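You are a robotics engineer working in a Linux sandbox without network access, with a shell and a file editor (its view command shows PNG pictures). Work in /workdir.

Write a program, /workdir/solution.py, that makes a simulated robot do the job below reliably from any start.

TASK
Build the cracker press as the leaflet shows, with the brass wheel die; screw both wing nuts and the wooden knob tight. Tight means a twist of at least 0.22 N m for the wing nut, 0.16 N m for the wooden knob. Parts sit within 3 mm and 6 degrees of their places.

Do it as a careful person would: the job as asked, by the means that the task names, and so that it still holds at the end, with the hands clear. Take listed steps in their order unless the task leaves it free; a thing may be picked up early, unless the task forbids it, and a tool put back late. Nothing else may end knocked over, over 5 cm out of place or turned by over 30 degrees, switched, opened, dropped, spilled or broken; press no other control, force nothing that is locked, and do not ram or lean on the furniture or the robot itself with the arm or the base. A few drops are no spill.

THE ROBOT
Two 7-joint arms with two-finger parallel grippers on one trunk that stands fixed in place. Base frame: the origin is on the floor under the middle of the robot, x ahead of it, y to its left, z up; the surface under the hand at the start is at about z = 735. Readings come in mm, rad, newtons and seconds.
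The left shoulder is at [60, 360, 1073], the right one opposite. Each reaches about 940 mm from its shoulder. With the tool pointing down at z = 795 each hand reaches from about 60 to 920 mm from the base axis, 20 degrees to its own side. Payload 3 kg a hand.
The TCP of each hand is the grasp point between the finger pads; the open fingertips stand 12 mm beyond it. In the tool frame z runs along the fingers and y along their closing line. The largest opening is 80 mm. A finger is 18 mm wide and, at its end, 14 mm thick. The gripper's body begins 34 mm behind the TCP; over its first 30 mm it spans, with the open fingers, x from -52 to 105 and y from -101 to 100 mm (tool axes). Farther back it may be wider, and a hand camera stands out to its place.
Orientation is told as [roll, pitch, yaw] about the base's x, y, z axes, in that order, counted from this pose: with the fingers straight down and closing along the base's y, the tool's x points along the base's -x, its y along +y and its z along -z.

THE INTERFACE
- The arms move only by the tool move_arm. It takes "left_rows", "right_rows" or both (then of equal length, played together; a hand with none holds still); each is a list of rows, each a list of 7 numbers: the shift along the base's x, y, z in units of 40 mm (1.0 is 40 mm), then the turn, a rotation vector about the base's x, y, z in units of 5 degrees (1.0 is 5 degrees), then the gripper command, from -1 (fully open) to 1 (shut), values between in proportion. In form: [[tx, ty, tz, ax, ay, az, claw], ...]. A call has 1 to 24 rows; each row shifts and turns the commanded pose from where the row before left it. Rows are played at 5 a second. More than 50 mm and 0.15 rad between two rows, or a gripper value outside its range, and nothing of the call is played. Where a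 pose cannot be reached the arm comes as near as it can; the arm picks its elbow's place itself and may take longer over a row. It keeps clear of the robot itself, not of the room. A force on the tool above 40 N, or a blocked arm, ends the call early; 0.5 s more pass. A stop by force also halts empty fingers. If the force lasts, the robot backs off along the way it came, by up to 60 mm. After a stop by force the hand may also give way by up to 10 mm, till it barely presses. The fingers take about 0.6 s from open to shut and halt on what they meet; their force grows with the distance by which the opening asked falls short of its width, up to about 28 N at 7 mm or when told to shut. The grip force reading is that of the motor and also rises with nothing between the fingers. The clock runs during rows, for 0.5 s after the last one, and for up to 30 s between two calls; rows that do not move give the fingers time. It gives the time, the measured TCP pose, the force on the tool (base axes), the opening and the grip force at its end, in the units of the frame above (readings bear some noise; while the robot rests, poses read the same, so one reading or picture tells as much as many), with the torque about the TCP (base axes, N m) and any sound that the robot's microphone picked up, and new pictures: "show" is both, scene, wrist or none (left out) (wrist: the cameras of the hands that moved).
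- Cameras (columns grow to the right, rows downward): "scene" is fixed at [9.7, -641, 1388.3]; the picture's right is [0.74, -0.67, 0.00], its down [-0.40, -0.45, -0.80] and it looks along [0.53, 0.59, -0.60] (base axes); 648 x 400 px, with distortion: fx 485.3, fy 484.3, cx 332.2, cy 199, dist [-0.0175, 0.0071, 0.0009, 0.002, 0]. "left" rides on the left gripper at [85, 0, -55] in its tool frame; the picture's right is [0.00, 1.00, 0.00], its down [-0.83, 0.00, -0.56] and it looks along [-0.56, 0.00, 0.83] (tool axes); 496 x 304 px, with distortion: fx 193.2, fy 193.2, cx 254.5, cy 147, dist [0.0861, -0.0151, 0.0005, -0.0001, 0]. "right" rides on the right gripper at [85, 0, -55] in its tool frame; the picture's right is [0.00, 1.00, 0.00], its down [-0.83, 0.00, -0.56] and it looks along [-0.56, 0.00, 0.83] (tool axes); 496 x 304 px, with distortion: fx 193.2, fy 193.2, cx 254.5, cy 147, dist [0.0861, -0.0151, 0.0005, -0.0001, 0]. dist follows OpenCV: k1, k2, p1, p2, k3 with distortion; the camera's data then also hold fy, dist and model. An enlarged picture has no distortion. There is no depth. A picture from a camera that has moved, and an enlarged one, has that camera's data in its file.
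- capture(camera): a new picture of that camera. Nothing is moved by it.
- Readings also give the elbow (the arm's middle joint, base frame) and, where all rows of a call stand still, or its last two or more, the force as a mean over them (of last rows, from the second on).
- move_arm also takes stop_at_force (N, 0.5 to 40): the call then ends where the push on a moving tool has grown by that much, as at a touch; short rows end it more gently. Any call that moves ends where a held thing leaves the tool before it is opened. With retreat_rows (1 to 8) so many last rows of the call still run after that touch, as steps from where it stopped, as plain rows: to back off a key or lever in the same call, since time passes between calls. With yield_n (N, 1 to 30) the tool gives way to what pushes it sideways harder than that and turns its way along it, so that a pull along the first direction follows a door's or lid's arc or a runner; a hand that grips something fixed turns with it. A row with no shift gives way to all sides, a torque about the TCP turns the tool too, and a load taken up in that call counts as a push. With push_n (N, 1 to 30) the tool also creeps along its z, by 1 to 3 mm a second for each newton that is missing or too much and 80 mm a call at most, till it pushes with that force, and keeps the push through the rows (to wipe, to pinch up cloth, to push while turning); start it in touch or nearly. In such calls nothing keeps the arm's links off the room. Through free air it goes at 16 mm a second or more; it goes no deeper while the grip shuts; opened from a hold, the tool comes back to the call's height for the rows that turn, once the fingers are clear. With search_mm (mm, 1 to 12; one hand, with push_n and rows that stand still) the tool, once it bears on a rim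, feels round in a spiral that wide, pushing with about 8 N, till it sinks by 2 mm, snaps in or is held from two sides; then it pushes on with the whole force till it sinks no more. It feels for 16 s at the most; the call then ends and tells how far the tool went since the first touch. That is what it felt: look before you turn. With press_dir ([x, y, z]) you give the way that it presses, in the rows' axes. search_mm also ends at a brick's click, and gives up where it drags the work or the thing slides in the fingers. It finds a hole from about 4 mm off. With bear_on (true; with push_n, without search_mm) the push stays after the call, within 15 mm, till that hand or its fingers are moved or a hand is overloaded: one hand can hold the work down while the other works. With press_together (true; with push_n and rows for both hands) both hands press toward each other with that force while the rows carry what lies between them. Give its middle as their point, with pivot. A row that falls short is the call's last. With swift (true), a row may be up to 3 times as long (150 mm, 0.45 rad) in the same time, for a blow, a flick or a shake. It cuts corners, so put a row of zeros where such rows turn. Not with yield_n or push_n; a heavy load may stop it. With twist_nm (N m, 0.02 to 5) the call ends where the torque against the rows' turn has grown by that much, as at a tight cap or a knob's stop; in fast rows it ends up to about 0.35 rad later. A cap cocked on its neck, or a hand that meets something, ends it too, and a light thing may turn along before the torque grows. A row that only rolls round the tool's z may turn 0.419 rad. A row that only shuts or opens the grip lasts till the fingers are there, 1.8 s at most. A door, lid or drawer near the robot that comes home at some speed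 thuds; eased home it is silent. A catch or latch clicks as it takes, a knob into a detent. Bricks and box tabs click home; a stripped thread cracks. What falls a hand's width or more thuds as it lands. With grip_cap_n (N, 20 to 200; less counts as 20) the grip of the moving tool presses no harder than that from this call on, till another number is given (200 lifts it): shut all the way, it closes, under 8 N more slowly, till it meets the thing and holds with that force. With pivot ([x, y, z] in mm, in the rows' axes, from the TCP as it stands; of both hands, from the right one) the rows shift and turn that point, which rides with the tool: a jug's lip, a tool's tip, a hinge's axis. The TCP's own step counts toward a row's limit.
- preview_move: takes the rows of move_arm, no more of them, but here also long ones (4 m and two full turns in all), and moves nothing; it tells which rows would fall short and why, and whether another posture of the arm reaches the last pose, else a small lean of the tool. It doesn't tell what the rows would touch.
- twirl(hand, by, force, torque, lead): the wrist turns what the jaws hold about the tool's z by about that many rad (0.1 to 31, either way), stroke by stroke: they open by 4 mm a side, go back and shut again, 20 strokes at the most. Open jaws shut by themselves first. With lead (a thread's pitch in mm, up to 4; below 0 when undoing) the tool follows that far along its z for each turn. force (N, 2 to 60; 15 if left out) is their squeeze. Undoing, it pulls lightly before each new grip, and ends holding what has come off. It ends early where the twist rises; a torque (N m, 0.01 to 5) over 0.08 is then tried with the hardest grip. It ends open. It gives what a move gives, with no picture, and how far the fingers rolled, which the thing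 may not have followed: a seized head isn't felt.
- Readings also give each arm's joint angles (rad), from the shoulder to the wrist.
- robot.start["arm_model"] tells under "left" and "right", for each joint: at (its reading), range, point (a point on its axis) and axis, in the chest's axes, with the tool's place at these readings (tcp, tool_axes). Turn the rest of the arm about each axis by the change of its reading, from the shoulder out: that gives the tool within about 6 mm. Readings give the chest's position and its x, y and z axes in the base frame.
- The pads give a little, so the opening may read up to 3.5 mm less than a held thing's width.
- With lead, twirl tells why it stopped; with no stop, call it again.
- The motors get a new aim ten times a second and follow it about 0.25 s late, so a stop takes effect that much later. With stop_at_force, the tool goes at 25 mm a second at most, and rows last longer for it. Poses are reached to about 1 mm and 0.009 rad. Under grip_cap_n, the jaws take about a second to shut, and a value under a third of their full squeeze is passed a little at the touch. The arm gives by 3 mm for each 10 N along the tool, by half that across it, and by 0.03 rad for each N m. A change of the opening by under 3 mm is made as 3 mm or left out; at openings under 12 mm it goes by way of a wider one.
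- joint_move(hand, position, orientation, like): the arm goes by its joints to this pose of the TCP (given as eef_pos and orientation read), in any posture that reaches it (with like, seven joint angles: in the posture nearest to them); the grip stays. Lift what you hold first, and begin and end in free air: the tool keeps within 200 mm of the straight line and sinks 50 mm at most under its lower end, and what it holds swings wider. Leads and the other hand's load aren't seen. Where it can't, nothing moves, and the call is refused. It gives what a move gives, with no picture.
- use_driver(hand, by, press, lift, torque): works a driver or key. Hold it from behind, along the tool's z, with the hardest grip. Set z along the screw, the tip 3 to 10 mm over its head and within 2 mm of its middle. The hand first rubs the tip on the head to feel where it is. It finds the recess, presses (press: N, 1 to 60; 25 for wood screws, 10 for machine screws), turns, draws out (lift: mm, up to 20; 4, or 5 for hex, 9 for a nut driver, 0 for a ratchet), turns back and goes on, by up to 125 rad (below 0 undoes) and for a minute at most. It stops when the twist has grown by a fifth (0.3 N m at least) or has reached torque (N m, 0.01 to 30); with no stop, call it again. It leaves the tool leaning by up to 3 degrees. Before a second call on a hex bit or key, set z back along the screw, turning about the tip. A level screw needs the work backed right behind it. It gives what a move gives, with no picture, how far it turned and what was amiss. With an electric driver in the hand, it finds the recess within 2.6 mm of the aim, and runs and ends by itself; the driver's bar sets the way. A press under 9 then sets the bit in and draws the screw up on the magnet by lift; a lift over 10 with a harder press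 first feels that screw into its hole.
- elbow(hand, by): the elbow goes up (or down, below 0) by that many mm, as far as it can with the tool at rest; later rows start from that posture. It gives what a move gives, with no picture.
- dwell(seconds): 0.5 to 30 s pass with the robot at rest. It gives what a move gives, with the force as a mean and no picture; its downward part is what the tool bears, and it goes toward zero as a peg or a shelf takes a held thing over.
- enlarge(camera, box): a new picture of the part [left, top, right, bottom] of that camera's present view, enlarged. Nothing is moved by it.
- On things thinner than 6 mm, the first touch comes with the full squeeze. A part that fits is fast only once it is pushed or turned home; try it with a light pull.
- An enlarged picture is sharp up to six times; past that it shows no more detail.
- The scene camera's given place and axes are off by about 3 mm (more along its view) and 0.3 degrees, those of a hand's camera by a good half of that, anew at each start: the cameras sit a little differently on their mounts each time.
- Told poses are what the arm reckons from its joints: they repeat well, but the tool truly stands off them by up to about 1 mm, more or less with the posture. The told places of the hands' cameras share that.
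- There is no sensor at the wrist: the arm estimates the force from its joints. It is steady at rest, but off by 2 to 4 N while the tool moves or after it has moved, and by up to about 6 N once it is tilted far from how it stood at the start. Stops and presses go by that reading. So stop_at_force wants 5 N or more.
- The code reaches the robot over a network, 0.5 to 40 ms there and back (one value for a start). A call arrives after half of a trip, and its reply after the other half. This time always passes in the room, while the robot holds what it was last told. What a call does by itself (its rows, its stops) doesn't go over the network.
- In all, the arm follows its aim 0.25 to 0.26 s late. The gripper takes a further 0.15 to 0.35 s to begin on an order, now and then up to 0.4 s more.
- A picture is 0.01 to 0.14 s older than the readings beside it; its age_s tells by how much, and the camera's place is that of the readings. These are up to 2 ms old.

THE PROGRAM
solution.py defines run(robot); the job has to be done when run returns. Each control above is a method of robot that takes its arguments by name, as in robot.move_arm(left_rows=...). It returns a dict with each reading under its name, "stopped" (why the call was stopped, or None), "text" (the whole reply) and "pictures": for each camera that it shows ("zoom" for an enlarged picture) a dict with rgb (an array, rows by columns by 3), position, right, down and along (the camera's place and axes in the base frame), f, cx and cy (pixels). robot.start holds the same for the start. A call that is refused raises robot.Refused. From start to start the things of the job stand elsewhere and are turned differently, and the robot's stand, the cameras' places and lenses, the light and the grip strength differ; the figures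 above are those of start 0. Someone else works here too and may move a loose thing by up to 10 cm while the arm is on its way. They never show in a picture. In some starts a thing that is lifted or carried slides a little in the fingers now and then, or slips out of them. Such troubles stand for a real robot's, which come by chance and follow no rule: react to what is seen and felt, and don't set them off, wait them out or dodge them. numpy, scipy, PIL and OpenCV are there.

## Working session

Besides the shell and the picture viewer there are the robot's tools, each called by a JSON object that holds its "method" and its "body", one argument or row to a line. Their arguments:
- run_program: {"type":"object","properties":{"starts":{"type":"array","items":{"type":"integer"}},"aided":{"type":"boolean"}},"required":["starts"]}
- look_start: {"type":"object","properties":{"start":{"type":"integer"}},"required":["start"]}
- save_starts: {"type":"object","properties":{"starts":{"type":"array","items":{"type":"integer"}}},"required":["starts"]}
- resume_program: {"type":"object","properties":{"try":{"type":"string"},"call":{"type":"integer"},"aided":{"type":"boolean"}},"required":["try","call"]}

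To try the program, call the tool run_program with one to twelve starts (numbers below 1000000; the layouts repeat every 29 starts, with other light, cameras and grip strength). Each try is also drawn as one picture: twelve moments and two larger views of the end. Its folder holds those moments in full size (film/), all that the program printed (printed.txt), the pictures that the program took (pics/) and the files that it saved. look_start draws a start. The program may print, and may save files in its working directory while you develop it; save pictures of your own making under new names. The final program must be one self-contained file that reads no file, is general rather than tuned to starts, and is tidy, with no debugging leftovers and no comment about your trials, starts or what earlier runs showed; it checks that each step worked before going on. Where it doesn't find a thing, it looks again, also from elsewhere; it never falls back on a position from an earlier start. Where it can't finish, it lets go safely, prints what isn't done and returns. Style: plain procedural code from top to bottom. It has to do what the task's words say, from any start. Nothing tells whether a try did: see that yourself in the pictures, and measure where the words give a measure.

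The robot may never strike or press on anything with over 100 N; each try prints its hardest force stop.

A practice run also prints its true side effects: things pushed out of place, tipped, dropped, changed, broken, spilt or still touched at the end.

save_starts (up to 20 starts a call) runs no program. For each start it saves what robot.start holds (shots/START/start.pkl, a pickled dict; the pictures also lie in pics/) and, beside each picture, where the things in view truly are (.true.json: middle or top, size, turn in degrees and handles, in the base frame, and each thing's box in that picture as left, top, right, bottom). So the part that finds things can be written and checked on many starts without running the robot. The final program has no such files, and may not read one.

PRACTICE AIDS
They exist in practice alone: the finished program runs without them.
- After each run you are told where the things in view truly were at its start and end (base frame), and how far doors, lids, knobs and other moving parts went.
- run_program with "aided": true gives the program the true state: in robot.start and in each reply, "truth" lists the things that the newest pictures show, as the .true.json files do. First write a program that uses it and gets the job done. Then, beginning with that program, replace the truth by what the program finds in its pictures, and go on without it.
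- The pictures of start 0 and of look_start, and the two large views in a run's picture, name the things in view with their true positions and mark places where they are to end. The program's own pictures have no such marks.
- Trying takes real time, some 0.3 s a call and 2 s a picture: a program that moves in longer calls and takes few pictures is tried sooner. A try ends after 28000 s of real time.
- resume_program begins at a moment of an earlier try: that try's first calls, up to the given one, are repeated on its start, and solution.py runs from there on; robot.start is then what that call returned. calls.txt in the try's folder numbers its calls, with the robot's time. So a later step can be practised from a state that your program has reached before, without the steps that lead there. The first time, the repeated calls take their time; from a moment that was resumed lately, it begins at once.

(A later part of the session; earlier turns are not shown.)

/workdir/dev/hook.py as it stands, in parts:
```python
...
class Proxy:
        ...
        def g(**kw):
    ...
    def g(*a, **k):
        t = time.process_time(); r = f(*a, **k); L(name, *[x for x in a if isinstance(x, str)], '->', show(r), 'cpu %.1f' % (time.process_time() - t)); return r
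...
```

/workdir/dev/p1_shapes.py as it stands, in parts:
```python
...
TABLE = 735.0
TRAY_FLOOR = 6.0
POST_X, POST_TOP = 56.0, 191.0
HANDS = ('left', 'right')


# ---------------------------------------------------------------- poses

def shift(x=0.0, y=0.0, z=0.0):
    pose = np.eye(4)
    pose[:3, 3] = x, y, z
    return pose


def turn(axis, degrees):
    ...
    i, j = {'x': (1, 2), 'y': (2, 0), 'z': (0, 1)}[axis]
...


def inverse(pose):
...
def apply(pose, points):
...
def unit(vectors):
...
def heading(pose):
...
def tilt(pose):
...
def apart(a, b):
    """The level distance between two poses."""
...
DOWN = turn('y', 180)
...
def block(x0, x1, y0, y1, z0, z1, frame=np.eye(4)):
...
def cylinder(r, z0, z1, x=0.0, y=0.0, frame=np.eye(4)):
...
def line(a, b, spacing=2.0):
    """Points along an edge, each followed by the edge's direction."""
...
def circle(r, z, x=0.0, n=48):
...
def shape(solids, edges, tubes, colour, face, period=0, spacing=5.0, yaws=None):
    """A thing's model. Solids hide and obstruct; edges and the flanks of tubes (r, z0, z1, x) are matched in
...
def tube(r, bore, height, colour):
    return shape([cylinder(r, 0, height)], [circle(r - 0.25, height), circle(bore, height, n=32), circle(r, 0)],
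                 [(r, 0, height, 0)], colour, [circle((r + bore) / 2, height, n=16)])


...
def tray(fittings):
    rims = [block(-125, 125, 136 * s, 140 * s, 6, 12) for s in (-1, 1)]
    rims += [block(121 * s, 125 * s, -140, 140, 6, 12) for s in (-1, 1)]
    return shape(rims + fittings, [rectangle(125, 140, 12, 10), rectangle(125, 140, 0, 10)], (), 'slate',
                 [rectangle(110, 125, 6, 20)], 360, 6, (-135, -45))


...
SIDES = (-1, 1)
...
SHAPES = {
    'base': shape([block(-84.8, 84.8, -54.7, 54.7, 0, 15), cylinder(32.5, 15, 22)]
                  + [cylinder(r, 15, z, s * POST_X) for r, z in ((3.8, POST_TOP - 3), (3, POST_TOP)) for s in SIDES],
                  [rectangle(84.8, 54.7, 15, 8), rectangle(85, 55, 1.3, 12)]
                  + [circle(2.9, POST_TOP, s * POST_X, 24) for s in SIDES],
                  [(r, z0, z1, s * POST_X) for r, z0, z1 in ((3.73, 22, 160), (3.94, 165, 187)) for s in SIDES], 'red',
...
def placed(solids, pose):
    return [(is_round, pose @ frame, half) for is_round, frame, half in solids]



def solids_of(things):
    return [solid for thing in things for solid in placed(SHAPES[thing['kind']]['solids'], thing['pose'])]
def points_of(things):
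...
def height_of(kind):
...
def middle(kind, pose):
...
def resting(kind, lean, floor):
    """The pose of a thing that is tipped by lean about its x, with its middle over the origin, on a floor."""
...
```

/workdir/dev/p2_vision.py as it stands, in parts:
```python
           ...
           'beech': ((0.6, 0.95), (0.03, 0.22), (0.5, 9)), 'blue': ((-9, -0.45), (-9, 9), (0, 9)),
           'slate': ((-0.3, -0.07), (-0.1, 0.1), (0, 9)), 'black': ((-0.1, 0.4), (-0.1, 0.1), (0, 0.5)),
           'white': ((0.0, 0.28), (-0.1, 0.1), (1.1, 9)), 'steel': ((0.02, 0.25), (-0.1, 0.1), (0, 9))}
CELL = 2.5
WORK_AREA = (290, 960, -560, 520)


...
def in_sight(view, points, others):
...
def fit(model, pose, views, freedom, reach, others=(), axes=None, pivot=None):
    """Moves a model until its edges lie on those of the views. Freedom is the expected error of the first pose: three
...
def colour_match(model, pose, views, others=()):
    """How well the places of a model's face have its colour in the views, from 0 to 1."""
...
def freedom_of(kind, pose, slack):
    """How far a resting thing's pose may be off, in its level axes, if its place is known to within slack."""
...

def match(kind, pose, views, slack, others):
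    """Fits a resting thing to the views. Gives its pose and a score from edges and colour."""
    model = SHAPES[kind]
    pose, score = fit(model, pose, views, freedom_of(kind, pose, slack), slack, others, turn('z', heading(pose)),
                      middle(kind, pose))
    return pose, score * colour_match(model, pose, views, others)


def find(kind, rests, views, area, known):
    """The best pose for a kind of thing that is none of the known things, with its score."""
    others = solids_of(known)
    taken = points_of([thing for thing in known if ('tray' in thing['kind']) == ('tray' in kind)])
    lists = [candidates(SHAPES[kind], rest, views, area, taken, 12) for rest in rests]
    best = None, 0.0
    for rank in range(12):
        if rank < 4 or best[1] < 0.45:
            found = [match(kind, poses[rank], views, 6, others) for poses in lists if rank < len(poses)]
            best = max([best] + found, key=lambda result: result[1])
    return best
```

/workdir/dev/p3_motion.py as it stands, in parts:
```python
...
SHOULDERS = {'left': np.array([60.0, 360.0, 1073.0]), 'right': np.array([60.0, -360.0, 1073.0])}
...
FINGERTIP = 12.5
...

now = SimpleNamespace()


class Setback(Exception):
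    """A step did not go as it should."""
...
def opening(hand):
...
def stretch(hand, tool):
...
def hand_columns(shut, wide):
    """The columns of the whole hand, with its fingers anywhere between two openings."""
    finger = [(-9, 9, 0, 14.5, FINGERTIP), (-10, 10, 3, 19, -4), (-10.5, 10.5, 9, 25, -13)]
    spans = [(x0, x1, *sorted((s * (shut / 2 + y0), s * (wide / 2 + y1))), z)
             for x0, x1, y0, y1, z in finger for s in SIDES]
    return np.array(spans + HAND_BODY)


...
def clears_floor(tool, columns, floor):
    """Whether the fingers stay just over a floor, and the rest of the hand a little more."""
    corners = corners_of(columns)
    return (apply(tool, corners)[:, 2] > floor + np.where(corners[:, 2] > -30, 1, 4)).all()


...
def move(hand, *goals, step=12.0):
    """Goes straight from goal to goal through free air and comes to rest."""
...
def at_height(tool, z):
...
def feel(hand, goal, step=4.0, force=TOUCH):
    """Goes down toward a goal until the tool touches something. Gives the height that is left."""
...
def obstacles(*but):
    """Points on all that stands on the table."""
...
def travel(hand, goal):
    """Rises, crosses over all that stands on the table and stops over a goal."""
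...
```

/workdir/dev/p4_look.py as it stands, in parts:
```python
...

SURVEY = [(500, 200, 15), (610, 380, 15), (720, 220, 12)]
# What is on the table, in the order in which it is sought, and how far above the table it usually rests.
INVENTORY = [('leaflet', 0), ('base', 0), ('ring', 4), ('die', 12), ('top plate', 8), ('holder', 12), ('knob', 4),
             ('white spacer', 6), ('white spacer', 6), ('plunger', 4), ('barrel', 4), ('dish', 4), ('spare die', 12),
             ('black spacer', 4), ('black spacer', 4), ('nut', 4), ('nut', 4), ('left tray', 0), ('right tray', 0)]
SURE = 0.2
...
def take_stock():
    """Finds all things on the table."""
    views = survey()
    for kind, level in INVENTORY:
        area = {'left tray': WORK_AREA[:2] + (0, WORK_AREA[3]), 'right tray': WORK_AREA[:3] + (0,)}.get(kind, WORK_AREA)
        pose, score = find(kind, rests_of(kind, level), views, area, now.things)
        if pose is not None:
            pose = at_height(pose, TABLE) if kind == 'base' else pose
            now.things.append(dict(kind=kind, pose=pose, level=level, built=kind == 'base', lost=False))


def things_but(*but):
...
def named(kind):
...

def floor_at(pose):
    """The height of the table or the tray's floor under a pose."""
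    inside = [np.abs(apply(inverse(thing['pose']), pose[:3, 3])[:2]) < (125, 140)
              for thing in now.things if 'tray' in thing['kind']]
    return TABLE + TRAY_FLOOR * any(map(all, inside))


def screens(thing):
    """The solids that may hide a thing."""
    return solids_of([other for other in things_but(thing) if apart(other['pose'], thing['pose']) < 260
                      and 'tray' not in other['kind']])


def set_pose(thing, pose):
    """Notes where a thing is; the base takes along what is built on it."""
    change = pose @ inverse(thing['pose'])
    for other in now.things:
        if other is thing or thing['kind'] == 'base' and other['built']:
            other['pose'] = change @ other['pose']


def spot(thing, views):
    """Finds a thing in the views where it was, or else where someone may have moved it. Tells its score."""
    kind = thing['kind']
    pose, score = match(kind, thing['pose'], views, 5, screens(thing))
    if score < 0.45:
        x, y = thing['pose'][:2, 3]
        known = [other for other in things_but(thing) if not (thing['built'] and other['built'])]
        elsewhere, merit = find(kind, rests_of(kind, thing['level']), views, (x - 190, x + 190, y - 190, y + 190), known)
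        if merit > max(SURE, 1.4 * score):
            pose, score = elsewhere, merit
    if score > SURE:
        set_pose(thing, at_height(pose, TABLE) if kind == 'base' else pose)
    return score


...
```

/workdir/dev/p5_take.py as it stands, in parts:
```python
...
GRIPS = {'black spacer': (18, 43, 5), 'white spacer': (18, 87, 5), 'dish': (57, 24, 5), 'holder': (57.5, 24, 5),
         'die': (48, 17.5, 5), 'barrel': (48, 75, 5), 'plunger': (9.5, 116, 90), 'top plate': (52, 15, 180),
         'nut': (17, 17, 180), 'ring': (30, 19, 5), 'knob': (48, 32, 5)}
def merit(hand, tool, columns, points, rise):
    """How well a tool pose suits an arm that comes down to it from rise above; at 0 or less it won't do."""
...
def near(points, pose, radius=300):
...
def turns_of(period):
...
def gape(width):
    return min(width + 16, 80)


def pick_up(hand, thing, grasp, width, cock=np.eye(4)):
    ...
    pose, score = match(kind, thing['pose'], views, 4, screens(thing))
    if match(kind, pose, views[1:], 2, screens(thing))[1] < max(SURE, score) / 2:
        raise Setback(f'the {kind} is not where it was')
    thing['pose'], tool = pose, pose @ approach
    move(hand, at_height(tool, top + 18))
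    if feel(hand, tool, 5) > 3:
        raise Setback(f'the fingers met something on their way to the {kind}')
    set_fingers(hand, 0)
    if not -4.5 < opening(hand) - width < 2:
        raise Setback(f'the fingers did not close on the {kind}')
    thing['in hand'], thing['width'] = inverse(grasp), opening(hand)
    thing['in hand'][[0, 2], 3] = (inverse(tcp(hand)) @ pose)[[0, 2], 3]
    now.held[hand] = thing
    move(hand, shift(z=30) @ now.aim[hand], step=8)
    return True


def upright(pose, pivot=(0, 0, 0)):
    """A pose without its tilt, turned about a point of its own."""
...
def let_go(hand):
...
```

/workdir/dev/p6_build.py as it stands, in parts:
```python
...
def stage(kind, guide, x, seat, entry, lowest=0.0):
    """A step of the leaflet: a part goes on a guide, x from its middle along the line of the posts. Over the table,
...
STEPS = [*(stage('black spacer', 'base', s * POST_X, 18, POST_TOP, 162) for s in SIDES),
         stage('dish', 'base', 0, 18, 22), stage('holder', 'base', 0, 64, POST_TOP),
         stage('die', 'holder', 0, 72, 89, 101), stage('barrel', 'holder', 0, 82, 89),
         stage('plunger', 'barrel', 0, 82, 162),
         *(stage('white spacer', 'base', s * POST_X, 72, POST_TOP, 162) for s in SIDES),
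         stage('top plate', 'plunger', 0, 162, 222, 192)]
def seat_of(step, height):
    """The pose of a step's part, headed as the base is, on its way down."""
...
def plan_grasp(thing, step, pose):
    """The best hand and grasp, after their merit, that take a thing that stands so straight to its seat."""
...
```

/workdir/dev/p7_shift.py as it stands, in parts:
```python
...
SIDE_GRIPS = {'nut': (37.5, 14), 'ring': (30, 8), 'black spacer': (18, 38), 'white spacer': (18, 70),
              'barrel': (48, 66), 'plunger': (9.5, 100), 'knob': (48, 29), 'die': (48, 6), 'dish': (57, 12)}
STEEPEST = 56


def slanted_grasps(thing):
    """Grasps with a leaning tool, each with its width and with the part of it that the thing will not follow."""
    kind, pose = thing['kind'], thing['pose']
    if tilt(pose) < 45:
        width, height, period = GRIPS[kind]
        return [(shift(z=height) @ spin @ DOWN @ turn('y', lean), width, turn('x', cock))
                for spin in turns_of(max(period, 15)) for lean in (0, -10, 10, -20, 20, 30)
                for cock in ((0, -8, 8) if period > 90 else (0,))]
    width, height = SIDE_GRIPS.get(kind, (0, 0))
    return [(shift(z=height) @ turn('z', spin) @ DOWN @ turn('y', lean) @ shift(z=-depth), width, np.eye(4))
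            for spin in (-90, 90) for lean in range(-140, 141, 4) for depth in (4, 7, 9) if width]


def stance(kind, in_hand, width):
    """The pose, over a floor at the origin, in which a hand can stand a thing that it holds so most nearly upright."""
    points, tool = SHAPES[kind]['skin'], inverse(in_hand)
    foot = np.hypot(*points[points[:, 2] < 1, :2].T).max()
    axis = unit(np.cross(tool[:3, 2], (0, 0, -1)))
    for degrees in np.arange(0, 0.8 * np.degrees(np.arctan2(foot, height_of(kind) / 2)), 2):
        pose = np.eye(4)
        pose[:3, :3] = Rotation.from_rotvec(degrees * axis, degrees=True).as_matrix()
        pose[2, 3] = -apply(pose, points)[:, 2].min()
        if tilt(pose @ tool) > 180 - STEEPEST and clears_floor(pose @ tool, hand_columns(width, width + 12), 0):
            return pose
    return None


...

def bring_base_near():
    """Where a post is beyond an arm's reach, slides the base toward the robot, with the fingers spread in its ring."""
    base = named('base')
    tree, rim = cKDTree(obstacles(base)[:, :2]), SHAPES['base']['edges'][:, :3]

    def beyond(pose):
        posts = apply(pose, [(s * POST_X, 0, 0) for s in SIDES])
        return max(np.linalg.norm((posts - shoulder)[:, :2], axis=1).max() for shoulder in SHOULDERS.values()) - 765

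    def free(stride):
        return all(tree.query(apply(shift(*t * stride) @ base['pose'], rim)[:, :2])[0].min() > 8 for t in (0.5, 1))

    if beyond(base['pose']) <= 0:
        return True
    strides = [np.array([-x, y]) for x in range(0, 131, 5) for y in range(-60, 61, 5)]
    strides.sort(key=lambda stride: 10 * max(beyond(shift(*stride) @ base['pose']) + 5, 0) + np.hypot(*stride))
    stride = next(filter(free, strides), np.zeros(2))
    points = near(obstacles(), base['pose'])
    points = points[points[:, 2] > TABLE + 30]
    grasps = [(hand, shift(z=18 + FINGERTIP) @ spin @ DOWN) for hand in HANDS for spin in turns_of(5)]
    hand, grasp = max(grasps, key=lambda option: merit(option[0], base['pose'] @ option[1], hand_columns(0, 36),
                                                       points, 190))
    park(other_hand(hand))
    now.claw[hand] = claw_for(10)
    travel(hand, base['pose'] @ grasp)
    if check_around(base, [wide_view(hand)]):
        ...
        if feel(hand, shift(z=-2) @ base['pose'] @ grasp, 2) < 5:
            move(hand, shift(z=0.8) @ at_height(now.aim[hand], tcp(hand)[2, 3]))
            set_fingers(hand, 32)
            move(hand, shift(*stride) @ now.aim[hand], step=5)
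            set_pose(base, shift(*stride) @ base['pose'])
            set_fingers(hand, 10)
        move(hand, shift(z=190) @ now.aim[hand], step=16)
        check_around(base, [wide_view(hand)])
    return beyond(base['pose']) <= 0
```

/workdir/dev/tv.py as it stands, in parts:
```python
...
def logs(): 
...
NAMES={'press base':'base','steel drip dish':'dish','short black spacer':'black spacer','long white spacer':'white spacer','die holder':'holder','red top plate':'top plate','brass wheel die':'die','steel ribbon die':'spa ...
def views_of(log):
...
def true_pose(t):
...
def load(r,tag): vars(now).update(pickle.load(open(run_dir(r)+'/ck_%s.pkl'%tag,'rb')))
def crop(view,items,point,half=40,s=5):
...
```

```bash
cd /workdir/dev && python - <<'EOF'
s=open('p7_shift.py').read()
s=s.replace('''    return [(shift(z=height) @ turn('z', spin) @ DOWN @ turn('y', lean) @ shift(z=-depth), width, np.eye(4))
            for spin in (-90, 90) for lean in range(-140, 141, 4) for depth in (4, 7, 9) if width]
''','''    return [(shift(z=height) @ turn('z', spin) @ DOWN @ turn('y', lean) @ shift(-x, 0, -z), width, np.eye(4))
            for spin in (-90, 90) for lean in range(-140, 141, 4)
            for x, z in ((0, 4), (0, 7), (2.5, 8.5), (-3.5, 8.5)) if width]
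''')
open('p7_shift.py','w').write(s)
EOF
python t2.py; python t.py
```

```text
741.0 741.2212603561186 [('leaflet', array([ 773.86, -123.01,  740.  ])), ('base', array([538.91, -71.29, 735.  ])), ('ring', array([ 477.  , -437.91,  740.55])), ('knob', array([ 584.99, -448.26,  740.11])), ('spare die', array([ 552.15, -282.96,  746.36])), ('nut', array([ 505.08, -460.54,  749.49])), ('nut', array([ 475.36, -357.17,  740.29])), ('left tray', array([558.69, 193.31, 731.55])), ('right tray', array([ 574.15, -361.84,  731.05]))]
7 30 0.5 758.6 res 30 [-99.0, np.float64(-7.9)]
7 34 0.56 758.5 res 26 [-99.0, np.float64(-11.1)]
7 38 0.62 758.3 res 22 [-99.0, np.float64(-14.3)]
7 42 0.67 758.1 res 18 [-99.0, np.float64(-16.1)]
7 46 0.72 757.9 res 14 [-99.0, np.float64(-16.6)]
-173 26 -0.44 758.2 res 14 [-99.0, -99.0]
-173 22 -0.38 758.3 res 18 [-99.0, -99.0]
-173 18 -0.31 758.3 res 22 [-99.0, -99.0]
-173 14 -0.24 758.3 res 24 [-99.0, -99.0]
-173 14 -0.24 756.9 res 22 [-99.0, -99.0]
-173 10 -0.17 756.4 res 28 [-99.0, -99.0]
-173 10 -0.17 758.3 res 28 [-99.0, -99.0]
-173 10 -0.17 757.2 res 26 [-99.0, -99.0]
-173 6 -0.11 757.6 res 28 [-99.0, -99.0]
015_start0 [ 505.08 -460.54  749.49] 90.03010566225245 (0, None)Traceback (most recent call last):
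  File "/workdir/dev/t.py", line 11, in <module>
    hand,grasp,cock,width=plan_shift(thing,step); tool=thing['pose']@grasp
                          ~~~~~~~~~~^^^^^^^^^^^^
  File "/workdir/dev/p7_shift.py", line 81, in plan_shift
    raise Setback(f'there is no way to take the {thing["kind"]}')
tv.Setback: there is no way to take the nut
```

```bash
cd /workdir/dev && python - <<'EOF'
s=open('p7_shift.py').read()
a=s.index("def stance("); b=s.index("def bring_base_near")
new='''def can_put(tool, width):
    return tilt(tool) > 180 - STEEPEST and clears_floor(tool, hand_columns(width, width + 12), 0)


def stance(kind, in_hand, width):
    """The pose, over a floor at the origin, in which a hand can stand a thing that it holds so most nearly upright."""
    points, tool = SHAPES[kind]['skin'], inverse(in_hand)
    foot = np.hypot(*points[points[:, 2] < 1, :2].T).max()
    axis = unit(np.cross(tool[:3, 2], (0, 0, -1)))
    for degrees in np.arange(0, 0.7 * np.degrees(np.arctan2(foot, height_of(kind) / 2)), 2):
        pose = np.eye(4)
        pose[:3, :3] = Rotation.from_rotvec(degrees * axis, degrees=True).as_matrix()
        pose[2, 3] = -apply(pose, points)[:, 2].min()
        if can_put(pose @ tool, width):
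            return pose
    return None


def slanted_plans(thing, pose):
    """The hands and slanted grasps that take a thing from a pose, best first, each after whether it can stand it up."""
    kind, options = thing['kind'], []
    points = near(obstacles(thing), pose)
    floor = min(floor_at(pose), apply(pose, SHAPES[kind]['skin'])[:, 2].min() + 3)
    for grasp, cock, width in slanted_grasps(kind, pose):
        tool, columns = pose @ grasp @ cock, hand_columns(width, gape(width))
        if tilt(tool) > 180 - STEEPEST and clears_floor(tool, columns, floor):
            standing = stance(kind, inverse(grasp), width)
            cost = (30 if standing is None else tilt(standing) / 3) + (180 - tilt(tool)) / 10 + tilt(cock)
            for hand in HANDS:
                value = merit(hand, tool, columns, points, 180)
                if value > 0:
                    rank = cost + stretch(hand, tool) / 200 - min(value, 6)
                    options.append((rank, standing is not None, hand, grasp, cock, width))
    return [option[1:] for option in sorted(options, key=lambda option: option[0])]


def free_spots(thing):
    """Places on the trays' floors with room for a thing, the roomiest and nearest first."""
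    grid = [shift(x, y) for x in range(-100, 101, 25) for y in range(-112, 113, 25)]
    spots = [at_height(tray['pose'] @ place, TABLE + TRAY_FLOOR)[:3, 3]
             for tray in now.things if 'tray' in tray['kind'] for place in grid]
    room = cKDTree(obstacles(thing)[:, :2]).query(np.array(spots)[:, :2])[0]
    ranked = sorted(zip(room, spots), key=lambda pair: apart(shift(*pair[1]), thing['pose']) / 10 - min(pair[0], 50))
    return [shift(*spot) for room, spot in ranked if room > 22]


def plan_put(hand, thing, in_hand, width, step):
    """Where to put a thing that is held so: upright where it can be taken straight to its seat, or else on its side
    where it can be stood up."""
    kind, columns = thing['kind'], hand_columns(width, width + 12)
    standing, everything = stance(kind, in_hand, width), obstacles(thing)
    rest = resting(kind, LYING.get(kind, 90), 0) if standing is None else standing
    tree, trials = cKDTree(everything[:, :2]), 0
    for spot in free_spots(thing)[:60] if can_put(rest @ inverse(in_hand), width) else ():
        points, poses = near(everything, spot), [spot @ spin @ rest for spin in turns_of(15)]
        poses = [pose for pose in poses if tree.query(apply(pose, SHAPES[kind]['skin'])[::7, :2])[0].min() > 12]
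        merits = [merit(hand, pose @ inverse(in_hand), columns, points, 180) for pose in poses]
        if max(merits, default=0) > 5 and trials < 8:
            pose, trials = poses[np.argmax(merits)], trials + 1
            if standing is None and any(plan[0] for plan in slanted_plans(thing, pose)):
                return pose
            if standing is not None and plan_grasp(thing, step, at_height(upright(pose), spot[2, 3]))[0] > 3:
                return pose
    return None


def plan_shift(thing, step):
    """The hand, grasp, cocking and width with which to take a thing that is on its side, far off or hemmed in."""
    plans = slanted_plans(thing, thing['pose'])
    for stands_up in (True, False):
        for _, hand, grasp, cock, width in [plan for plan in plans if plan[0] == stands_up][:8:2]:
            if plan_put(hand, thing, inverse(grasp), width, step) is not None:
                return hand, grasp, cock, width
    raise Setback(f'there is no way to take the {thing["kind"]}')


def set_down(hand, step):
    """Puts the held thing on a free spot."""
    thing = now.held[hand]
    pose = plan_put(hand, thing, thing['in hand'], thing['width'], step)
    if pose is None:
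        raise Setback(f'there is no place to put the {thing["kind"]}')
    tool = pose @ inverse(thing['in hand'])
    travel(hand, shift(z=60) @ tool)
    move(hand, shift(z=12) @ tool)
    feel(hand, shift(z=-1) @ tool, 2)
    let_go(hand)
    thing['pose'] = pose if tilt(pose) > 45 else at_height(upright(pose), floor_at(pose))
    thing['level'] = TRAY_FLOOR
    move(hand, shift(z=40) @ now.aim[hand], step=10)


'''
s=s[:a]+new+s[b:]
s=s.replace('''def slanted_grasps(thing):
    """Grasps with a leaning tool, each with its width and with the part of it that the thing will not follow."""
    kind, pose = thing['kind'], thing['pose']
''','''def slanted_grasps(kind, pose):
    """Grasps with a leaning tool, each with a cocking that the closing fingers will take out, and with its width."""
''').replace("turn('y', lean), width, turn('x', cock))","turn('y', lean), turn('x', cock), width)").replace("shift(-x, 0, -z), width, np.eye(4))","shift(-x, 0, -z), np.eye(4), width)")
s=s.replace("STEEPEST = 56\n","STEEPEST = 56\nLYING = {'plunger': 97, 'knob': 118}\n")
open('p7_shift.py','w').write(s)
EOF
cat > stock.py <<'EOF'
from tv import *
import sys
out={}
for s,log,tr in logs():
    if s%2!=int(sys.argv[1]): continue
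    views=views_of(log); now.things=[]
    globals()['survey']=lambda: views
    import tv; tv.survey=lambda: views
    t=time.process_time(); take_stock()
    truth={(t['name'],tuple(t['centre'])):t for e in log for t in e.get('truth') or []}
    bad=[]
    for th in now.things:
        c=[t for t in truth.values() if NAMES.get(t['name'])==th['kind']]
        if c:
            e=min(np.linalg.norm(middle(th['kind'],th['pose'])[:2]-t['centre'][:2]) for t in c)
            if e>4: bad.append((th['kind'],round(e)))
    print(s,len(now.things),bad,'cpu %.0f'%(time.process_time()-t),flush=True)
    pickle.dump(now.things,open('/workdir/dev/stock/%d.pkl'%s,'wb'))
EOF
mkdir -p stock; (python stock.py 0 & python stock.py 1; wait) 2>&1 | sort -n
```

```text
0 19 [] cpu 31
1 19 [('black spacer', 4)] cpu 31
2 19 [] cpu 38
3 19 [('left tray', 6)] cpu 28
4 19 [('top plate', 6)] cpu 28
5 19 [] cpu 32
6 19 [] cpu 23
7 19 [] cpu 35
9 19 [('dish', 417), ('spare die', 418)] cpu 31
10 19 [] cpu 27
12 19 [] cpu 37
14 19 [] cpu 29
16 19 [('black spacer', 13)] cpu 26
17 19 [('black spacer', 22)] cpu 30
18 19 [('left tray', 5)] cpu 33
19 19 [] cpu 28
```

```bash
cd /workdir/dev && cat > t.py <<'EOF'
from tv import *
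ims=[]
for s,log,tr in logs():
    if s not in (9,16,17): continue
    views=views_of(log); now.things=pickle.load(open('stock/%d.pkl'%s,'rb'))
    truth={(t['name'],tuple(t['centre'])):t for e in log for t in e.get('truth') or []}
    for kind in (('dish','spare die') if s==9 else ('black spacer',)):
        for th in now.things:
            if th['kind']!=kind: continue
            t=min([t for t in truth.values() if NAMES.get(t['name'])==kind],key=lambda t:np.linalg.norm(th['pose'][:2,3]-t['centre'][:2]))
            oth=solids_of([o for o in now.things if o['kind'] not in ('dish','spare die','black spacer') and 'tray' not in o['kind']])
            p,sc=match(kind,true_pose(t),views,3,oth); q,sq=match(kind,th['pose'],views,3,oth)
            print(s,kind,t['centre'],'true',p[:3,3],round(sc,2),round(colour_match(SHAPES[kind],p,views,oth),2),'found',q[:3,3],round(sq,2),round(colour_match(SHAPES[kind],q,views,oth),2))
            if apart(p,q)>8:
                vs=sorted(views,key=lambda v:-in_sight(v,apply(p,SHAPES[kind]['face']),oth).mean()+np.linalg.norm(v['eye']-p[:3,3])/1000)[:3]
                ims+=[crop(v,[(SHAPES[kind],p if s==9 else q,oth)],t['centre'],32,4) for v in vs]
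grid(ims,6)
EOF
python t.py
```

```text
16 black spacer [432.0, 323.0, 764.0] true [432.71 323.18 743.03] 0.28 0.44 found [434.9  310.65 737.82] 0.44 0.87
16 black spacer [432.0, 323.0, 764.0] true [432.71 323.18 743.03] 0.28 0.44 found [432.77 322.96 743.78] 0.28 0.44
17 black spacer [511.0, 187.0, 764.0] true [510.38 185.55 743.65] 0.4 0.69 found [510.38 185.52 744.04] 0.4 0.69
17 black spacer [392.0, 372.0, 758.0] true [391.41 371.37 734.35] 0.36 0.55 found [396.41 350.72 737.35] 0.32 0.92
9 dish [457.0, 268.0, 750.0] true [456.31 268.06 740.62] 0.34 0.53 found [ 508.99 -144.73  735.89] 0.29 0.89
9 spare die [510.0, -150.0, 752.0] true [ 508.12 -150.59  746.57] 0.71 1.0 found [455.18 264.73 749.17] 0.23 0.59
```

View /workdir/dev/m.png

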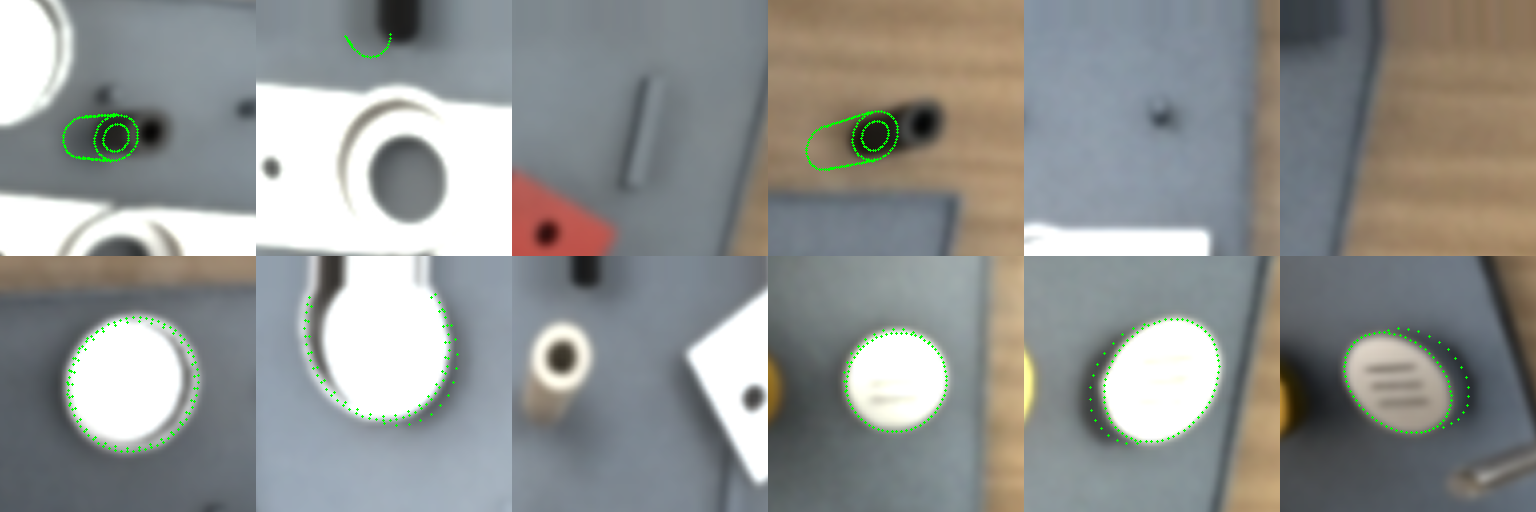

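```bash
cd /workdir/dev && python - <<'EOF'
s=open('p1_shapes.py').read()
s=s.replace('''    return shape([cylinder(r, 0, height)], [circle(r - 0.25, height), circle(bore, height, n=32), circle(r, 0)],
                 [(r, 0, height, 0)], colour, [circle((r + bore) / 2, height, n=16)])
''','''    core = [line((0, 0, 0), (0, 0, height), 3)] if colour == 'black' else []
    return shape([cylinder(r, 0, height)], [circle(r - 0.25, height), circle(bore, height, n=32), circle(r, 0)],
                 [(r, 0, height, 0)], colour, [circle((r + bore) / 2, height, n=16)] + core)
''')
s=s.replace("((-0.1, 0.4), (-0.1, 0.1), (0, 0.5))","XX")
s=s.replace("block(-84.8, 84.8, -54.7, 54.7, 0, 15), cylinder(32.5, 15, 22)","block(-84.8, 84.8, -54.7, 54.7, 0, 15), cylinder(32.5, 15, 22)")
s=s.replace("for is_round, frame, half in solids]\n\n\n\n","for is_round, frame, half in solids]\n\n\n")
open('p1_shapes.py','w').write(s)
s=open('p2_vision.py').read()
s=s.replace("'black': ((-0.1, 0.4), (-0.1, 0.1), (0, 0.5))","'black': ((-0.1, 0.4), (-0.1, 0.1), (0, 0.55))")
open('p2_vision.py','w').write(s)
s=open('p4_look.py').read()
s=s.replace("('dish', 4), ('spare die', 12),","('spare die', 12), ('dish', 4),")
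s=s.replace("SURVEY = [(500, 200, 15), (610, 380, 15), (720, 220, 12)]","SURVEY = [(430, 300, 12), (520, 170, 15), (610, 390, 15), (720, 220, 12)]")
open('p4_look.py','w').write(s)
EOF
(python stock.py 0 & python stock.py 1; wait) 2>&1 | sort -n
cat > plan.py <<'EOF'
from tv import *
import sys,tv
if not any(s.kind=='nut' for s in STEPS): STEPS+=[stage('nut','base',-56,174,191,191),stage('nut','base',56,174,191,191),stage('ring','plunger',0,174,222,192),stage('knob','plunger',0,210,222,192)]
for f in sorted(glob.glob('stock/*.pkl'),key=lambda f:int(f[6:-4])):
    s=int(f[6:-4])
    if s%2!=int(sys.argv[1]): continue
    now.things=pickle.load(open(f,'rb')); now.held={}; out=[]; t0=time.process_time()
    base=named('base')
    st=base_stride() ; set_pose(base,shift(*st)@base['pose'])
    if st.any(): out.append('base%s'%st)
    for step in STEPS:
        for k in range(4):
            loose=[t for t in now.things if t['kind']==step.kind and not t['built']]
            v,hand,grasp,thing=max([(*plan_grasp(t,step,t['pose']),t) for t in loose],key=lambda p:p[0])
            if hand:
                if v<3: out.append('%s tight %.1f'%(step.kind,v))
                break
            try:
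                hand,grasp,cock,width=plan_shift(thing,step); tool=thing['pose']@grasp
                pose=plan_put(hand,thing,inverse(grasp),width,step)
                out.append('%s:%s%d/%d>%d'%(step.kind[:5],hand[0],np.sign(tool[2,0])*(180-tilt(tool)),tilt(cock),tilt(pose)))
                thing['pose']=pose if tilt(pose)>45 else at_height(upright(pose),floor_at(pose))
            except Setback as e:
                out.append('FAIL %s %s'%(step.kind,thing['pose'][:3,3].round())); break
        thing['pose']=seat_of(step,step.seat); thing['built']=True
    print(s,' '.join(out),'cpu %.0f'%(time.process_time()-t0),flush=True)
EOF
python - <<'EOF'
s=open('/workdir/dev/p7_shift.py').read()
a=s.index("def bring_base_near"); b=s.index("    points = near(obstacles(), base['pose'])")
s=s[:a]+'''def overreach(pose):
    """How far a post of a base that stands so lies beyond an arm's reach."""
    posts = apply(pose, [(s * POST_X, 0, 0) for s in SIDES])
    return max(np.hypot(*(posts - shoulder)[:, :2].T).max() for shoulder in SHOULDERS.values()) - 765


def base_stride():
    """The shortest free way by which the base comes within reach of both arms."""
    base = named('base')
    tree, rim = cKDTree(obstacles(base)[:, :2]), apply(base['pose'], SHAPES['base']['edges'][:, :3])[:, :2]
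    strides = [np.array([-x, y]) for x in range(0, 131, 5) for y in range(-60, 61, 5)]
    strides.sort(key=lambda stride: 10 * max(overreach(shift(*stride) @ base['pose']) + 4, 0) + np.hypot(*stride))
    return next(stride for stride in strides
                if not stride.any() or all(tree.query(rim + t * stride)[0].min() > 6 for t in (0.3, 0.6, 1)))


def bring_base_near():
    """Where a post is beyond an arm's reach, slides the base toward the robot, with the fingers spread in its ring."""
    base, stride = named('base'), base_stride()
    if overreach(base['pose']) <= 0 or not stride.any():
        return
'''+s[b:]
s=s.replace("    return beyond(base['pose']) <= 0\n","")
open('/workdir/dev/p7_shift.py','w').write(s)
EOF
(python plan.py 0 & python plan.py 1; wait) 2>&1 | sort -n
```

```text
0 19 [] cpu 19
1 19 [('black spacer', 4)] cpu 20
2 19 [] cpu 27
3 19 [('left tray', 6)] cpu 29
4 19 [('top plate', 6)] cpu 26
5 19 [] cpu 23
6 19 [] cpu 25
7 19 [] cpu 30
9 19 [('dish', 5)] cpu 29
10 19 [] cpu 17
12 19 [] cpu 32
14 19 [] cpu 21
16 19 [('black spacer', 13)] cpu 26
17 19 [] cpu 22
18 19 [('left tray', 5)] cpu 30
19 19 [] cpu 21
0 nut:r-2/0>90 nut:r33/0>25 cpu 10
1 nut:l-26/0>9 nut:r3/0>90 nut:r-26/0>14 cpu 12
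2 base[-55  35] white:l10/0>0 FAIL top plate [881. 211. 740.] FAIL nut [ 534. -231.  745.] cpu 7
3 FAIL nut [ 517. -181.  747.] nut:r-21/0>17 cpu 6
4 base[-10 -10] top p:l26/0>1 nut:r-18/0>21 nut:r-10/0>25 cpu 6
5 nut:r-26/0>14 FAIL nut [483. -86. 745.] cpu 5
6 FAIL nut [ 527. -289.  749.] FAIL nut [ 549. -394.  749.] cpu 6
7 base[-20  15] top p:l-5/0>0 nut:r-17/0>21 nut:r-26/0>14 cpu 8
9  cpu 4
10 nut:r-18/0>21 cpu 6
12 base[-45 -20] black:l-10/0>0 FAIL nut [636. -81. 747.] nut:r2/0>90 nut:r-26/0>14 knob:r-10/0>0 cpu 10
14 base[-35  15] top plate tight 2.7 nut:r-21/0>17 cpu 5
16 FAIL black spacer [433. 323. 743.] nut:r-2/0>90 nut:r-26/0>14 cpu 9
17 nut:r-4/0>90 nut:r-14/0>21 nut:r-30/0>9 cpu 10
18 FAIL nut [ 663. -163.  744.] cpu 5
19 dish:l-9/0>0 nut:r-25/0>14 FAIL nut [ 501. -264.  744.] cpu 8
```

```bash
cd /workdir/dev && cat > t.py <<'EOF'
from tv import *
for s,kind in ((2,'top plate'),(2,'nut'),(3,'nut'),(5,'nut'),(6,'nut'),(12,'nut'),(18,'nut'),(19,'nut')):
    now.things=pickle.load(open('stock/%d.pkl'%s,'rb')); now.held={}
    set_pose(named('base'),shift(*base_stride())@named('base')['pose'])
    now.things=[t for t in now.things if t['kind'] in (kind,'nut','ring','knob','spare die','base','leaflet') or 'tray' in t['kind']]
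    for thing in now.things:
        if thing['kind']!=kind: continue
        pose=thing['pose']; plans=slanted_plans(thing,pose)
        if any(p[0] for p in plans) and kind=='nut': continue
        points=near(obstacles(thing),pose); floor=min(floor_at(pose),points_of([thing])[:,2].min()+3)
        ok=[(g@c,w) for g,c,w in slanted_grasps(kind,pose) if tilt(pose@g@c)>124 and clears_floor(pose@g@c,hand_columns(w,gape(w)),floor)]
        m=[max(merit(h,pose@g,hand_columns(w,gape(w)),points,180) for h in HANDS) for g,w in ok]
        print(s,kind,middle(kind,pose),'tilt %.0f roll %.0f'%(tilt(pose),np.degrees(np.arcsin(pose[2,0]))),'floor',floor_at(pose),round(floor,1),'plans',len(plans),'ok',len(ok),'best',max(m,default=None),[(o['kind'],int(np.linalg.norm(points_of([o])-middle(kind,pose),axis=1).min())) for o in things_but(thing) if np.linalg.norm(points_of([o])-middle(kind,pose),axis=1).min()<70])
EOF
python t.py
```

```text
2 top plate [881.28 210.53 746.33] tilt 4 roll 3 floor 735.0 735.0 plans 0 ok 24 best -99.0 [('left tray', 35)]
2 nut [ 543.76 -226.37  745.16] tilt 90 roll -1 floor 735.0 735.0 plans 0 ok 88 best -0.5102854751656347 [('right tray', 40)]
3 nut [ 506.77 -178.33  747.09] tilt 90 roll -1 floor 741.0 741.0 plans 0 ok 8 best -1.3935839155917422 [('nut', 61), ('right tray', 11)]
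5 nut [492.23 -90.5  745.16] tilt 90 roll 2 floor 741.0 739.9 plans 0 ok 0 best None [('ring', 59), ('right tray', 9)]
6 nut [ 519.58 -282.3   749.05] tilt 90 roll 1 floor 741.0 741.0 plans 0 ok 48 best -0.005196644607354903 [('ring', 58), ('right tray', 17)]
6 nut [ 553.28 -403.11  749.07] tilt 90 roll 4 floor 741.0 741.0 plans 0 ok 0 best None [('ring', 49), ('right tray', 20)]
12 nut [627.33 -86.24 747.39] tilt 90 roll 1 floor 741.0 741.0 plans 0 ok 12 best -0.7165755500038868 [('spare die', 48), ('right tray', 13)]
12 nut [ 742.99 -181.99  746.44] tilt 90 roll 0 floor 741.0 741.0 plans 6 ok 6 best 10.495977843245548 [('spare die', 57), ('right tray', 40)]
18 nut [ 656.74 -171.66  744.42] tilt 90 roll -0 floor 735.0 735.0 plans 0 ok 82 best -1.9691365357116246 [('right tray', 31)]
19 nut [ 500.19 -274.09  743.95] tilt 90 roll 2 floor 735.0 735.0 plans 0 ok 58 best -0.8982352065236864 [('ring', 65), ('nut', 61), ('right tray', 12)]
```

```bash
cd /workdir/dev && python - <<'EOF'
s=open('p2_vision.py').read()
a=s.index("def match(kind"); b=s.index("def find(")
s=s[:a]+'''def floor_at(point):
    """The height of the table, or of a tray's floor, under a point."""
    inside = [np.abs(apply(inverse(thing['pose']), point)[:2]) < (125, 140)
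              for thing in now.things if 'tray' in thing['kind']]
    return TABLE + TRAY_FLOOR * any(map(all, inside))


def match(kind, pose, views, slack, others):
    """Fits a resting thing to the views, on the floor if it is near it. Gives its pose and a score from edges and
    colour."""
    model = SHAPES[kind]
    freedom = freedom_of(kind, pose, slack)
    pose, score = fit(model, pose, views, freedom, slack, others, turn('z', heading(pose)), middle(kind, pose))
    lowest = min(apply(pose, model['skin']), key=lambda point: point[2])
    drop = pose[2, 3] - TABLE if 'tray' in kind else lowest[2] - floor_at(lowest)
    if -9 < drop < (3 if kind in ('die', 'spare die') else 5) and score > 0.25:
        pose, freedom[2] = shift(z=-drop) @ pose, 0.3
        pose, score = fit(model, pose, views, freedom, 3, others, turn('z', heading(pose)), middle(kind, pose))
    return pose, score * colour_match(model, pose, views, others)


'''+s[b:]
s=s.replace("lowest = min(apply(pose, model['skin']), key=lambda point: point[2])","points = apply(pose, model['skin'])\n    lowest = points[points[:, 2].argmin()]")
open('p2_vision.py','w').write(s)
s=open('p4_look.py').read()
a=s.index("def floor_at"); b=s.index("def screens")
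s=s[:a]+s[b:]
s=s.replace('''            pose = at_height(pose, TABLE) if kind == 'base' else pose
''','').replace("set_pose(thing, at_height(pose, TABLE) if kind == 'base' else pose)","set_pose(thing, pose)")
s=s.replace("[('leaflet', 0), ('base', 0), ","[('leaflet', 0), ('base', 0), ('left tray', 0), ('right tray', 0),\n             ").replace(", ('left tray', 0), ('right tray', 0)]","]")
open('p4_look.py','w').write(s)
s=open('p3_motion.py').read()
s=s.replace('''
now = SimpleNamespace()
''','')
open('p3_motion.py','w').write(s)
s=open('p1_shapes.py').read()
s=s.replace("HANDS = ('left', 'right')\n","HANDS = ('left', 'right')\n\nnow = SimpleNamespace()  # the robot, its last reading and what is known of the things\n")
s=s.replace("rims = [block(-125, 125, 136 * s, 140 * s, 6, 12)","rims = [block(-125, 125, 136 * s, 140 * s, 0, 12)").replace("block(121 * s, 125 * s, -140, 140, 6, 12)","block(121 * s, 125 * s, -140, 140, 0, 12)")
open('p1_shapes.py','w').write(s)
s=open('p5_take.py').read()
s=s.replace("min(width + 16, 80)","min(width + 13, 80)").replace("-4.5 < opening(hand) - width < 2","-5.5 < opening(hand) - width < 5")
open('p5_take.py','w').write(s)
s=open('p7_shift.py').read()
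s=s.replace("floor_at(pose)","floor_at(pose[:3, 3])")
s=s.replace("floor = min(floor_at(pose[:3, 3]), apply(pose, SHAPES[kind]['skin'])[:, 2].min() + 3)","floor = floor_at(middle(kind, pose))")
a=s.index("    if tilt(pose) < 45:\n        width"); b=s.index("def can_put")
s=s[:a]+'''    if tilt(pose) < 45:
        width, height, period = GRIPS[kind]
        slides, cocks = ((0, -35, 35), (0, -8, 8)) if kind == 'top plate' else ((0,), (0,))
        return [(shift(x, 0, height + abs(cock) / 3) @ spin @ DOWN @ turn('y', lean), turn('x', cock), width)
                for spin in turns_of(max(period, 15)) for lean in (0, -8, 8, -16, 16, -24, 24)
                for x in slides for cock in cocks]
    width, height = SIDE_GRIPS.get(kind, (0, 0))
    grasps = [(shift(z=height) @ turn('z', spin) @ DOWN @ turn('y', lean) @ shift(-x, 0, -z), np.eye(4), width)
              for spin in (-90, 90) for lean in range(-140, 141, 4)
              for x, z in ((0, 4), (0, 7), (2.5, 8.5), (-3.5, 8.5)) if width]
    if kind == 'nut':
        grasps += [(shift(z=9) @ turn('x', -90) @ turn('z', spin) @ DOWN @ shift(z=-z), np.eye(4), 17)
                   for spin in (0, 180) for z in (7, 10)]
    return grasps


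'''+s[b:]
open('p7_shift.py','w').write(s)
EOF
sed -i 's/floor_at(pose))/floor_at(pose[:3,3]))/' plan.py
sed -i "s/if e>4: bad.append((th\['kind'\],round(e)))/z=min(c,key=lambda t:np.linalg.norm(middle(th['kind'],th['pose'])[:2]-t['centre'][:2]))['centre'][2]-middle(th['kind'],th['pose'])[2]\n            if e>3 or abs(z)>3 and 'tray' not in th['kind']: bad.append((th['kind'],round(e),round(z)))/" stock.py
(python stock.py 0 & python stock.py 1; wait) 2>&1 | sort -n; (python plan.py 0 & python plan.py 1; wait) 2>&1 | sort -n
```

```text
0 19 [('top plate', 1, 7)] cpu 35
1 19 [('base', 3, 0), ('top plate', 3, 0), ('black spacer', 4, 0), ('black spacer', 5, 0)] cpu 31
2 19 [('right tray', 3, 0), ('top plate', 4, 1), ('holder', 3, 5), ('spare die', 3, 6)] cpu 48
3 19 [('spare die', 1, 6)] cpu 39
4 19 [('left tray', 3, 0), ('top plate', 6, -1)] cpu 29
5 19 [('left tray', 3, 0), ('die', 3, -1), ('spare die', 3, 0), ('nut', 3, 0)] cpu 42
6 19 [('right tray', 3, 0)] cpu 24
7 19 [] cpu 44
9 19 [('dish', 5, 12)] cpu 28
10 19 [('top plate', 2, 6)] cpu 36
12 19 [('die', 2, 6), ('spare die', 0, 6)] cpu 52
14 19 [('left tray', 3, 0)] cpu 41
16 19 [('dish', 1, -9), ('black spacer', 13, 0)] cpu 30
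17 19 [] cpu 39
18 19 [] cpu 27
19 19 [] cpu 38
0 nut:r0/0>90 nut:r41/0>17 cpu 8
1 FAIL top plate [707. 218. 743.] nut:l-22/0>17 FAIL nut [ 437. -196.  743.] cpu 10
2 base[-55  35] white:l8/0>0 FAIL top plate [881. 211. 740.] nut:r2/0>90 nut:r-26/0>14 cpu 9
3 FAIL nut [ 517. -182.  749.] nut:r-21/0>17 cpu 7
4 base[-10 -10] FAIL top plate [856. 363. 746.] nut:r3/0>90 nut:r-10/0>25 nut:r-10/0>25 cpu 11
5 nut:r-18/0>21 nut:r-13/0>21 cpu 8
6 top p:l18/0>1 FAIL nut [ 527. -290.  749.] FAIL nut [ 549. -394.  749.] cpu 7
7 base[-20  15] top p:l-11/0>1 nut:r-25/0>14 FAIL nut [ 511. -307.  749.] cpu 6
9 FAIL top plate [723. 366. 741.] FAIL ring [ 425. -339.  741.] cpu 7
10 FAIL top plate [728. 262. 740.] nut:r0/0>90 nut:r37/0>21 ring tight 2.2 cpu 9
12 base[-45 -20] black:l-16/0>0 FAIL nut [637. -82. 749.] nut:r-18/0>21 knob:r-8/0>0 cpu 7
14 base[-35  15] top p:l-18/0>1 nut:r-14/0>23 cpu 4
16 FAIL black spacer [433. 324. 741.] FAIL nut [ 366. -209.  749.] cpu 7
17 FAIL top plate [703. 313. 744.] nut:r-3/0>90 nut:r-14/0>21 nut:r6/0>90 nut:r-18/0>21 cpu 16
18 FAIL top plate [816. 257. 742.] nut:r0/0>90 nut:r-14/0>21 cpu 10
19 dish:l-7/0>0 nut:r-3/0>90 nut:r-26/0>14 FAIL nut [ 501. -264.  743.] cpu 10
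```

```bash
cd /workdir/dev && python - <<'EOF'
s=open('p2_vision.py').read()
s=s.replace("if -9 < drop < (3 if kind in ('die', 'spare die') else 5) and score > 0.25:","if -13 < drop < 5 and score > 0.25 and kind not in ON_SUPPORTS:")
s=s.replace("CELL = 2.5\n","CELL = 2.5\nON_SUPPORTS = ('die', 'spare die', 'holder', 'top plate')\n")
open('p2_vision.py','w').write(s)
s=open('p3_motion.py').read()
s=s.replace("finger = [(-9, 9, 0, 14.5, FINGERTIP),","finger = [(-9, 9, 0, 14, FINGERTIP - 2),")
s=s.replace("floor + np.where(corners[:, 2] > -30, 1, 4)).all()","floor + np.where(corners[:, 2] > -30, 2.5, 4)).all()")
open('p3_motion.py','w').write(s)
s=open('p5_take.py').read()
s=s.replace("'top plate': (52, 15, 180)","'top plate': (52, 17, 180)")
open('p5_take.py','w').write(s)
EOF
(python stock.py 0 & python stock.py 1; wait) 2>&1 | sort -n | cut -c1-150; (python plan.py 0 & python plan.py 1; wait) 2>&1 | sort -n
```

```text
0 19 [] cpu 36
1 19 [('base', 3, 0), ('top plate', 3, 0), ('black spacer', 4, 0), ('black spacer', 5, 0)] cpu 32
2 19 [('right tray', 3, 0), ('top plate', 3, 1), ('spare die', 1, 3)] cpu 46
3 19 [('spare die', 0, 4)] cpu 38
4 19 [('left tray', 3, 0), ('top plate', 6, -1)] cpu 34
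5 19 [('left tray', 3, 0), ('die', 3, -1), ('spare die', 3, 0), ('nut', 3, 0)] cpu 34
6 19 [('right tray', 3, 0)] cpu 34
7 19 [] cpu 39
9 19 [] cpu 35
10 19 [] cpu 33
12 19 [('die', 1, 3), ('spare die', 0, 3)] cpu 45
14 19 [('left tray', 3, 0)] cpu 38
16 19 [('dish', 1, -9), ('black spacer', 13, 0)] cpu 30
17 19 [] cpu 38
18 19 [] cpu 38
19 19 [] cpu 33
0 nut:r0/0>90 nut:r41/0>17 cpu 10
1 nut:l-26/0>14 FAIL nut [ 437. -196.  743.] cpu 7
2 base[-55  35] white:l8/0>0 FAIL top plate [881. 211. 740.] nut:l-10/0>25 cpu 8
3 FAIL nut [ 517. -182.  749.] nut:r-25/0>14 cpu 7
4 base[-10 -10] FAIL top plate [856. 363. 746.] nut:r3/0>90 nut:r-10/0>25 nut:r-14/0>21 cpu 8
5 nut:r-22/0>17 nut:r-13/0>21 cpu 8
6 FAIL nut [ 527. -290.  749.] FAIL nut [ 549. -394.  749.] cpu 4
7 base[-20  15] top p:l-11/0>0 nut:r-25/0>14 nut:r14/0>90 nut:r-26/0>14 cpu 12
9 ring tight 2.9 cpu 6
10 nut:r0/0>90 nut:r37/0>21 cpu 8
12 base[-45 -20] black:l-16/0>0 FAIL nut [637. -82. 749.] nut:r-18/0>21 knob:r-8/0>0 cpu 8
14 base[-35  15] nut:r-14/0>23 cpu 3
16 FAIL black spacer [433. 324. 741.] FAIL nut [ 366. -209.  749.] cpu 5
17 nut:r-3/0>90 nut:r-14/0>21 nut:r6/0>90 nut:r-18/0>21 cpu 13
18 nut:r0/0>90 nut:r-14/0>21 cpu 6
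19 dish:l-7/0>0 nut:r3/0>90 nut:r-14/0>23 FAIL nut [ 501. -264.  743.] cpu 9
```

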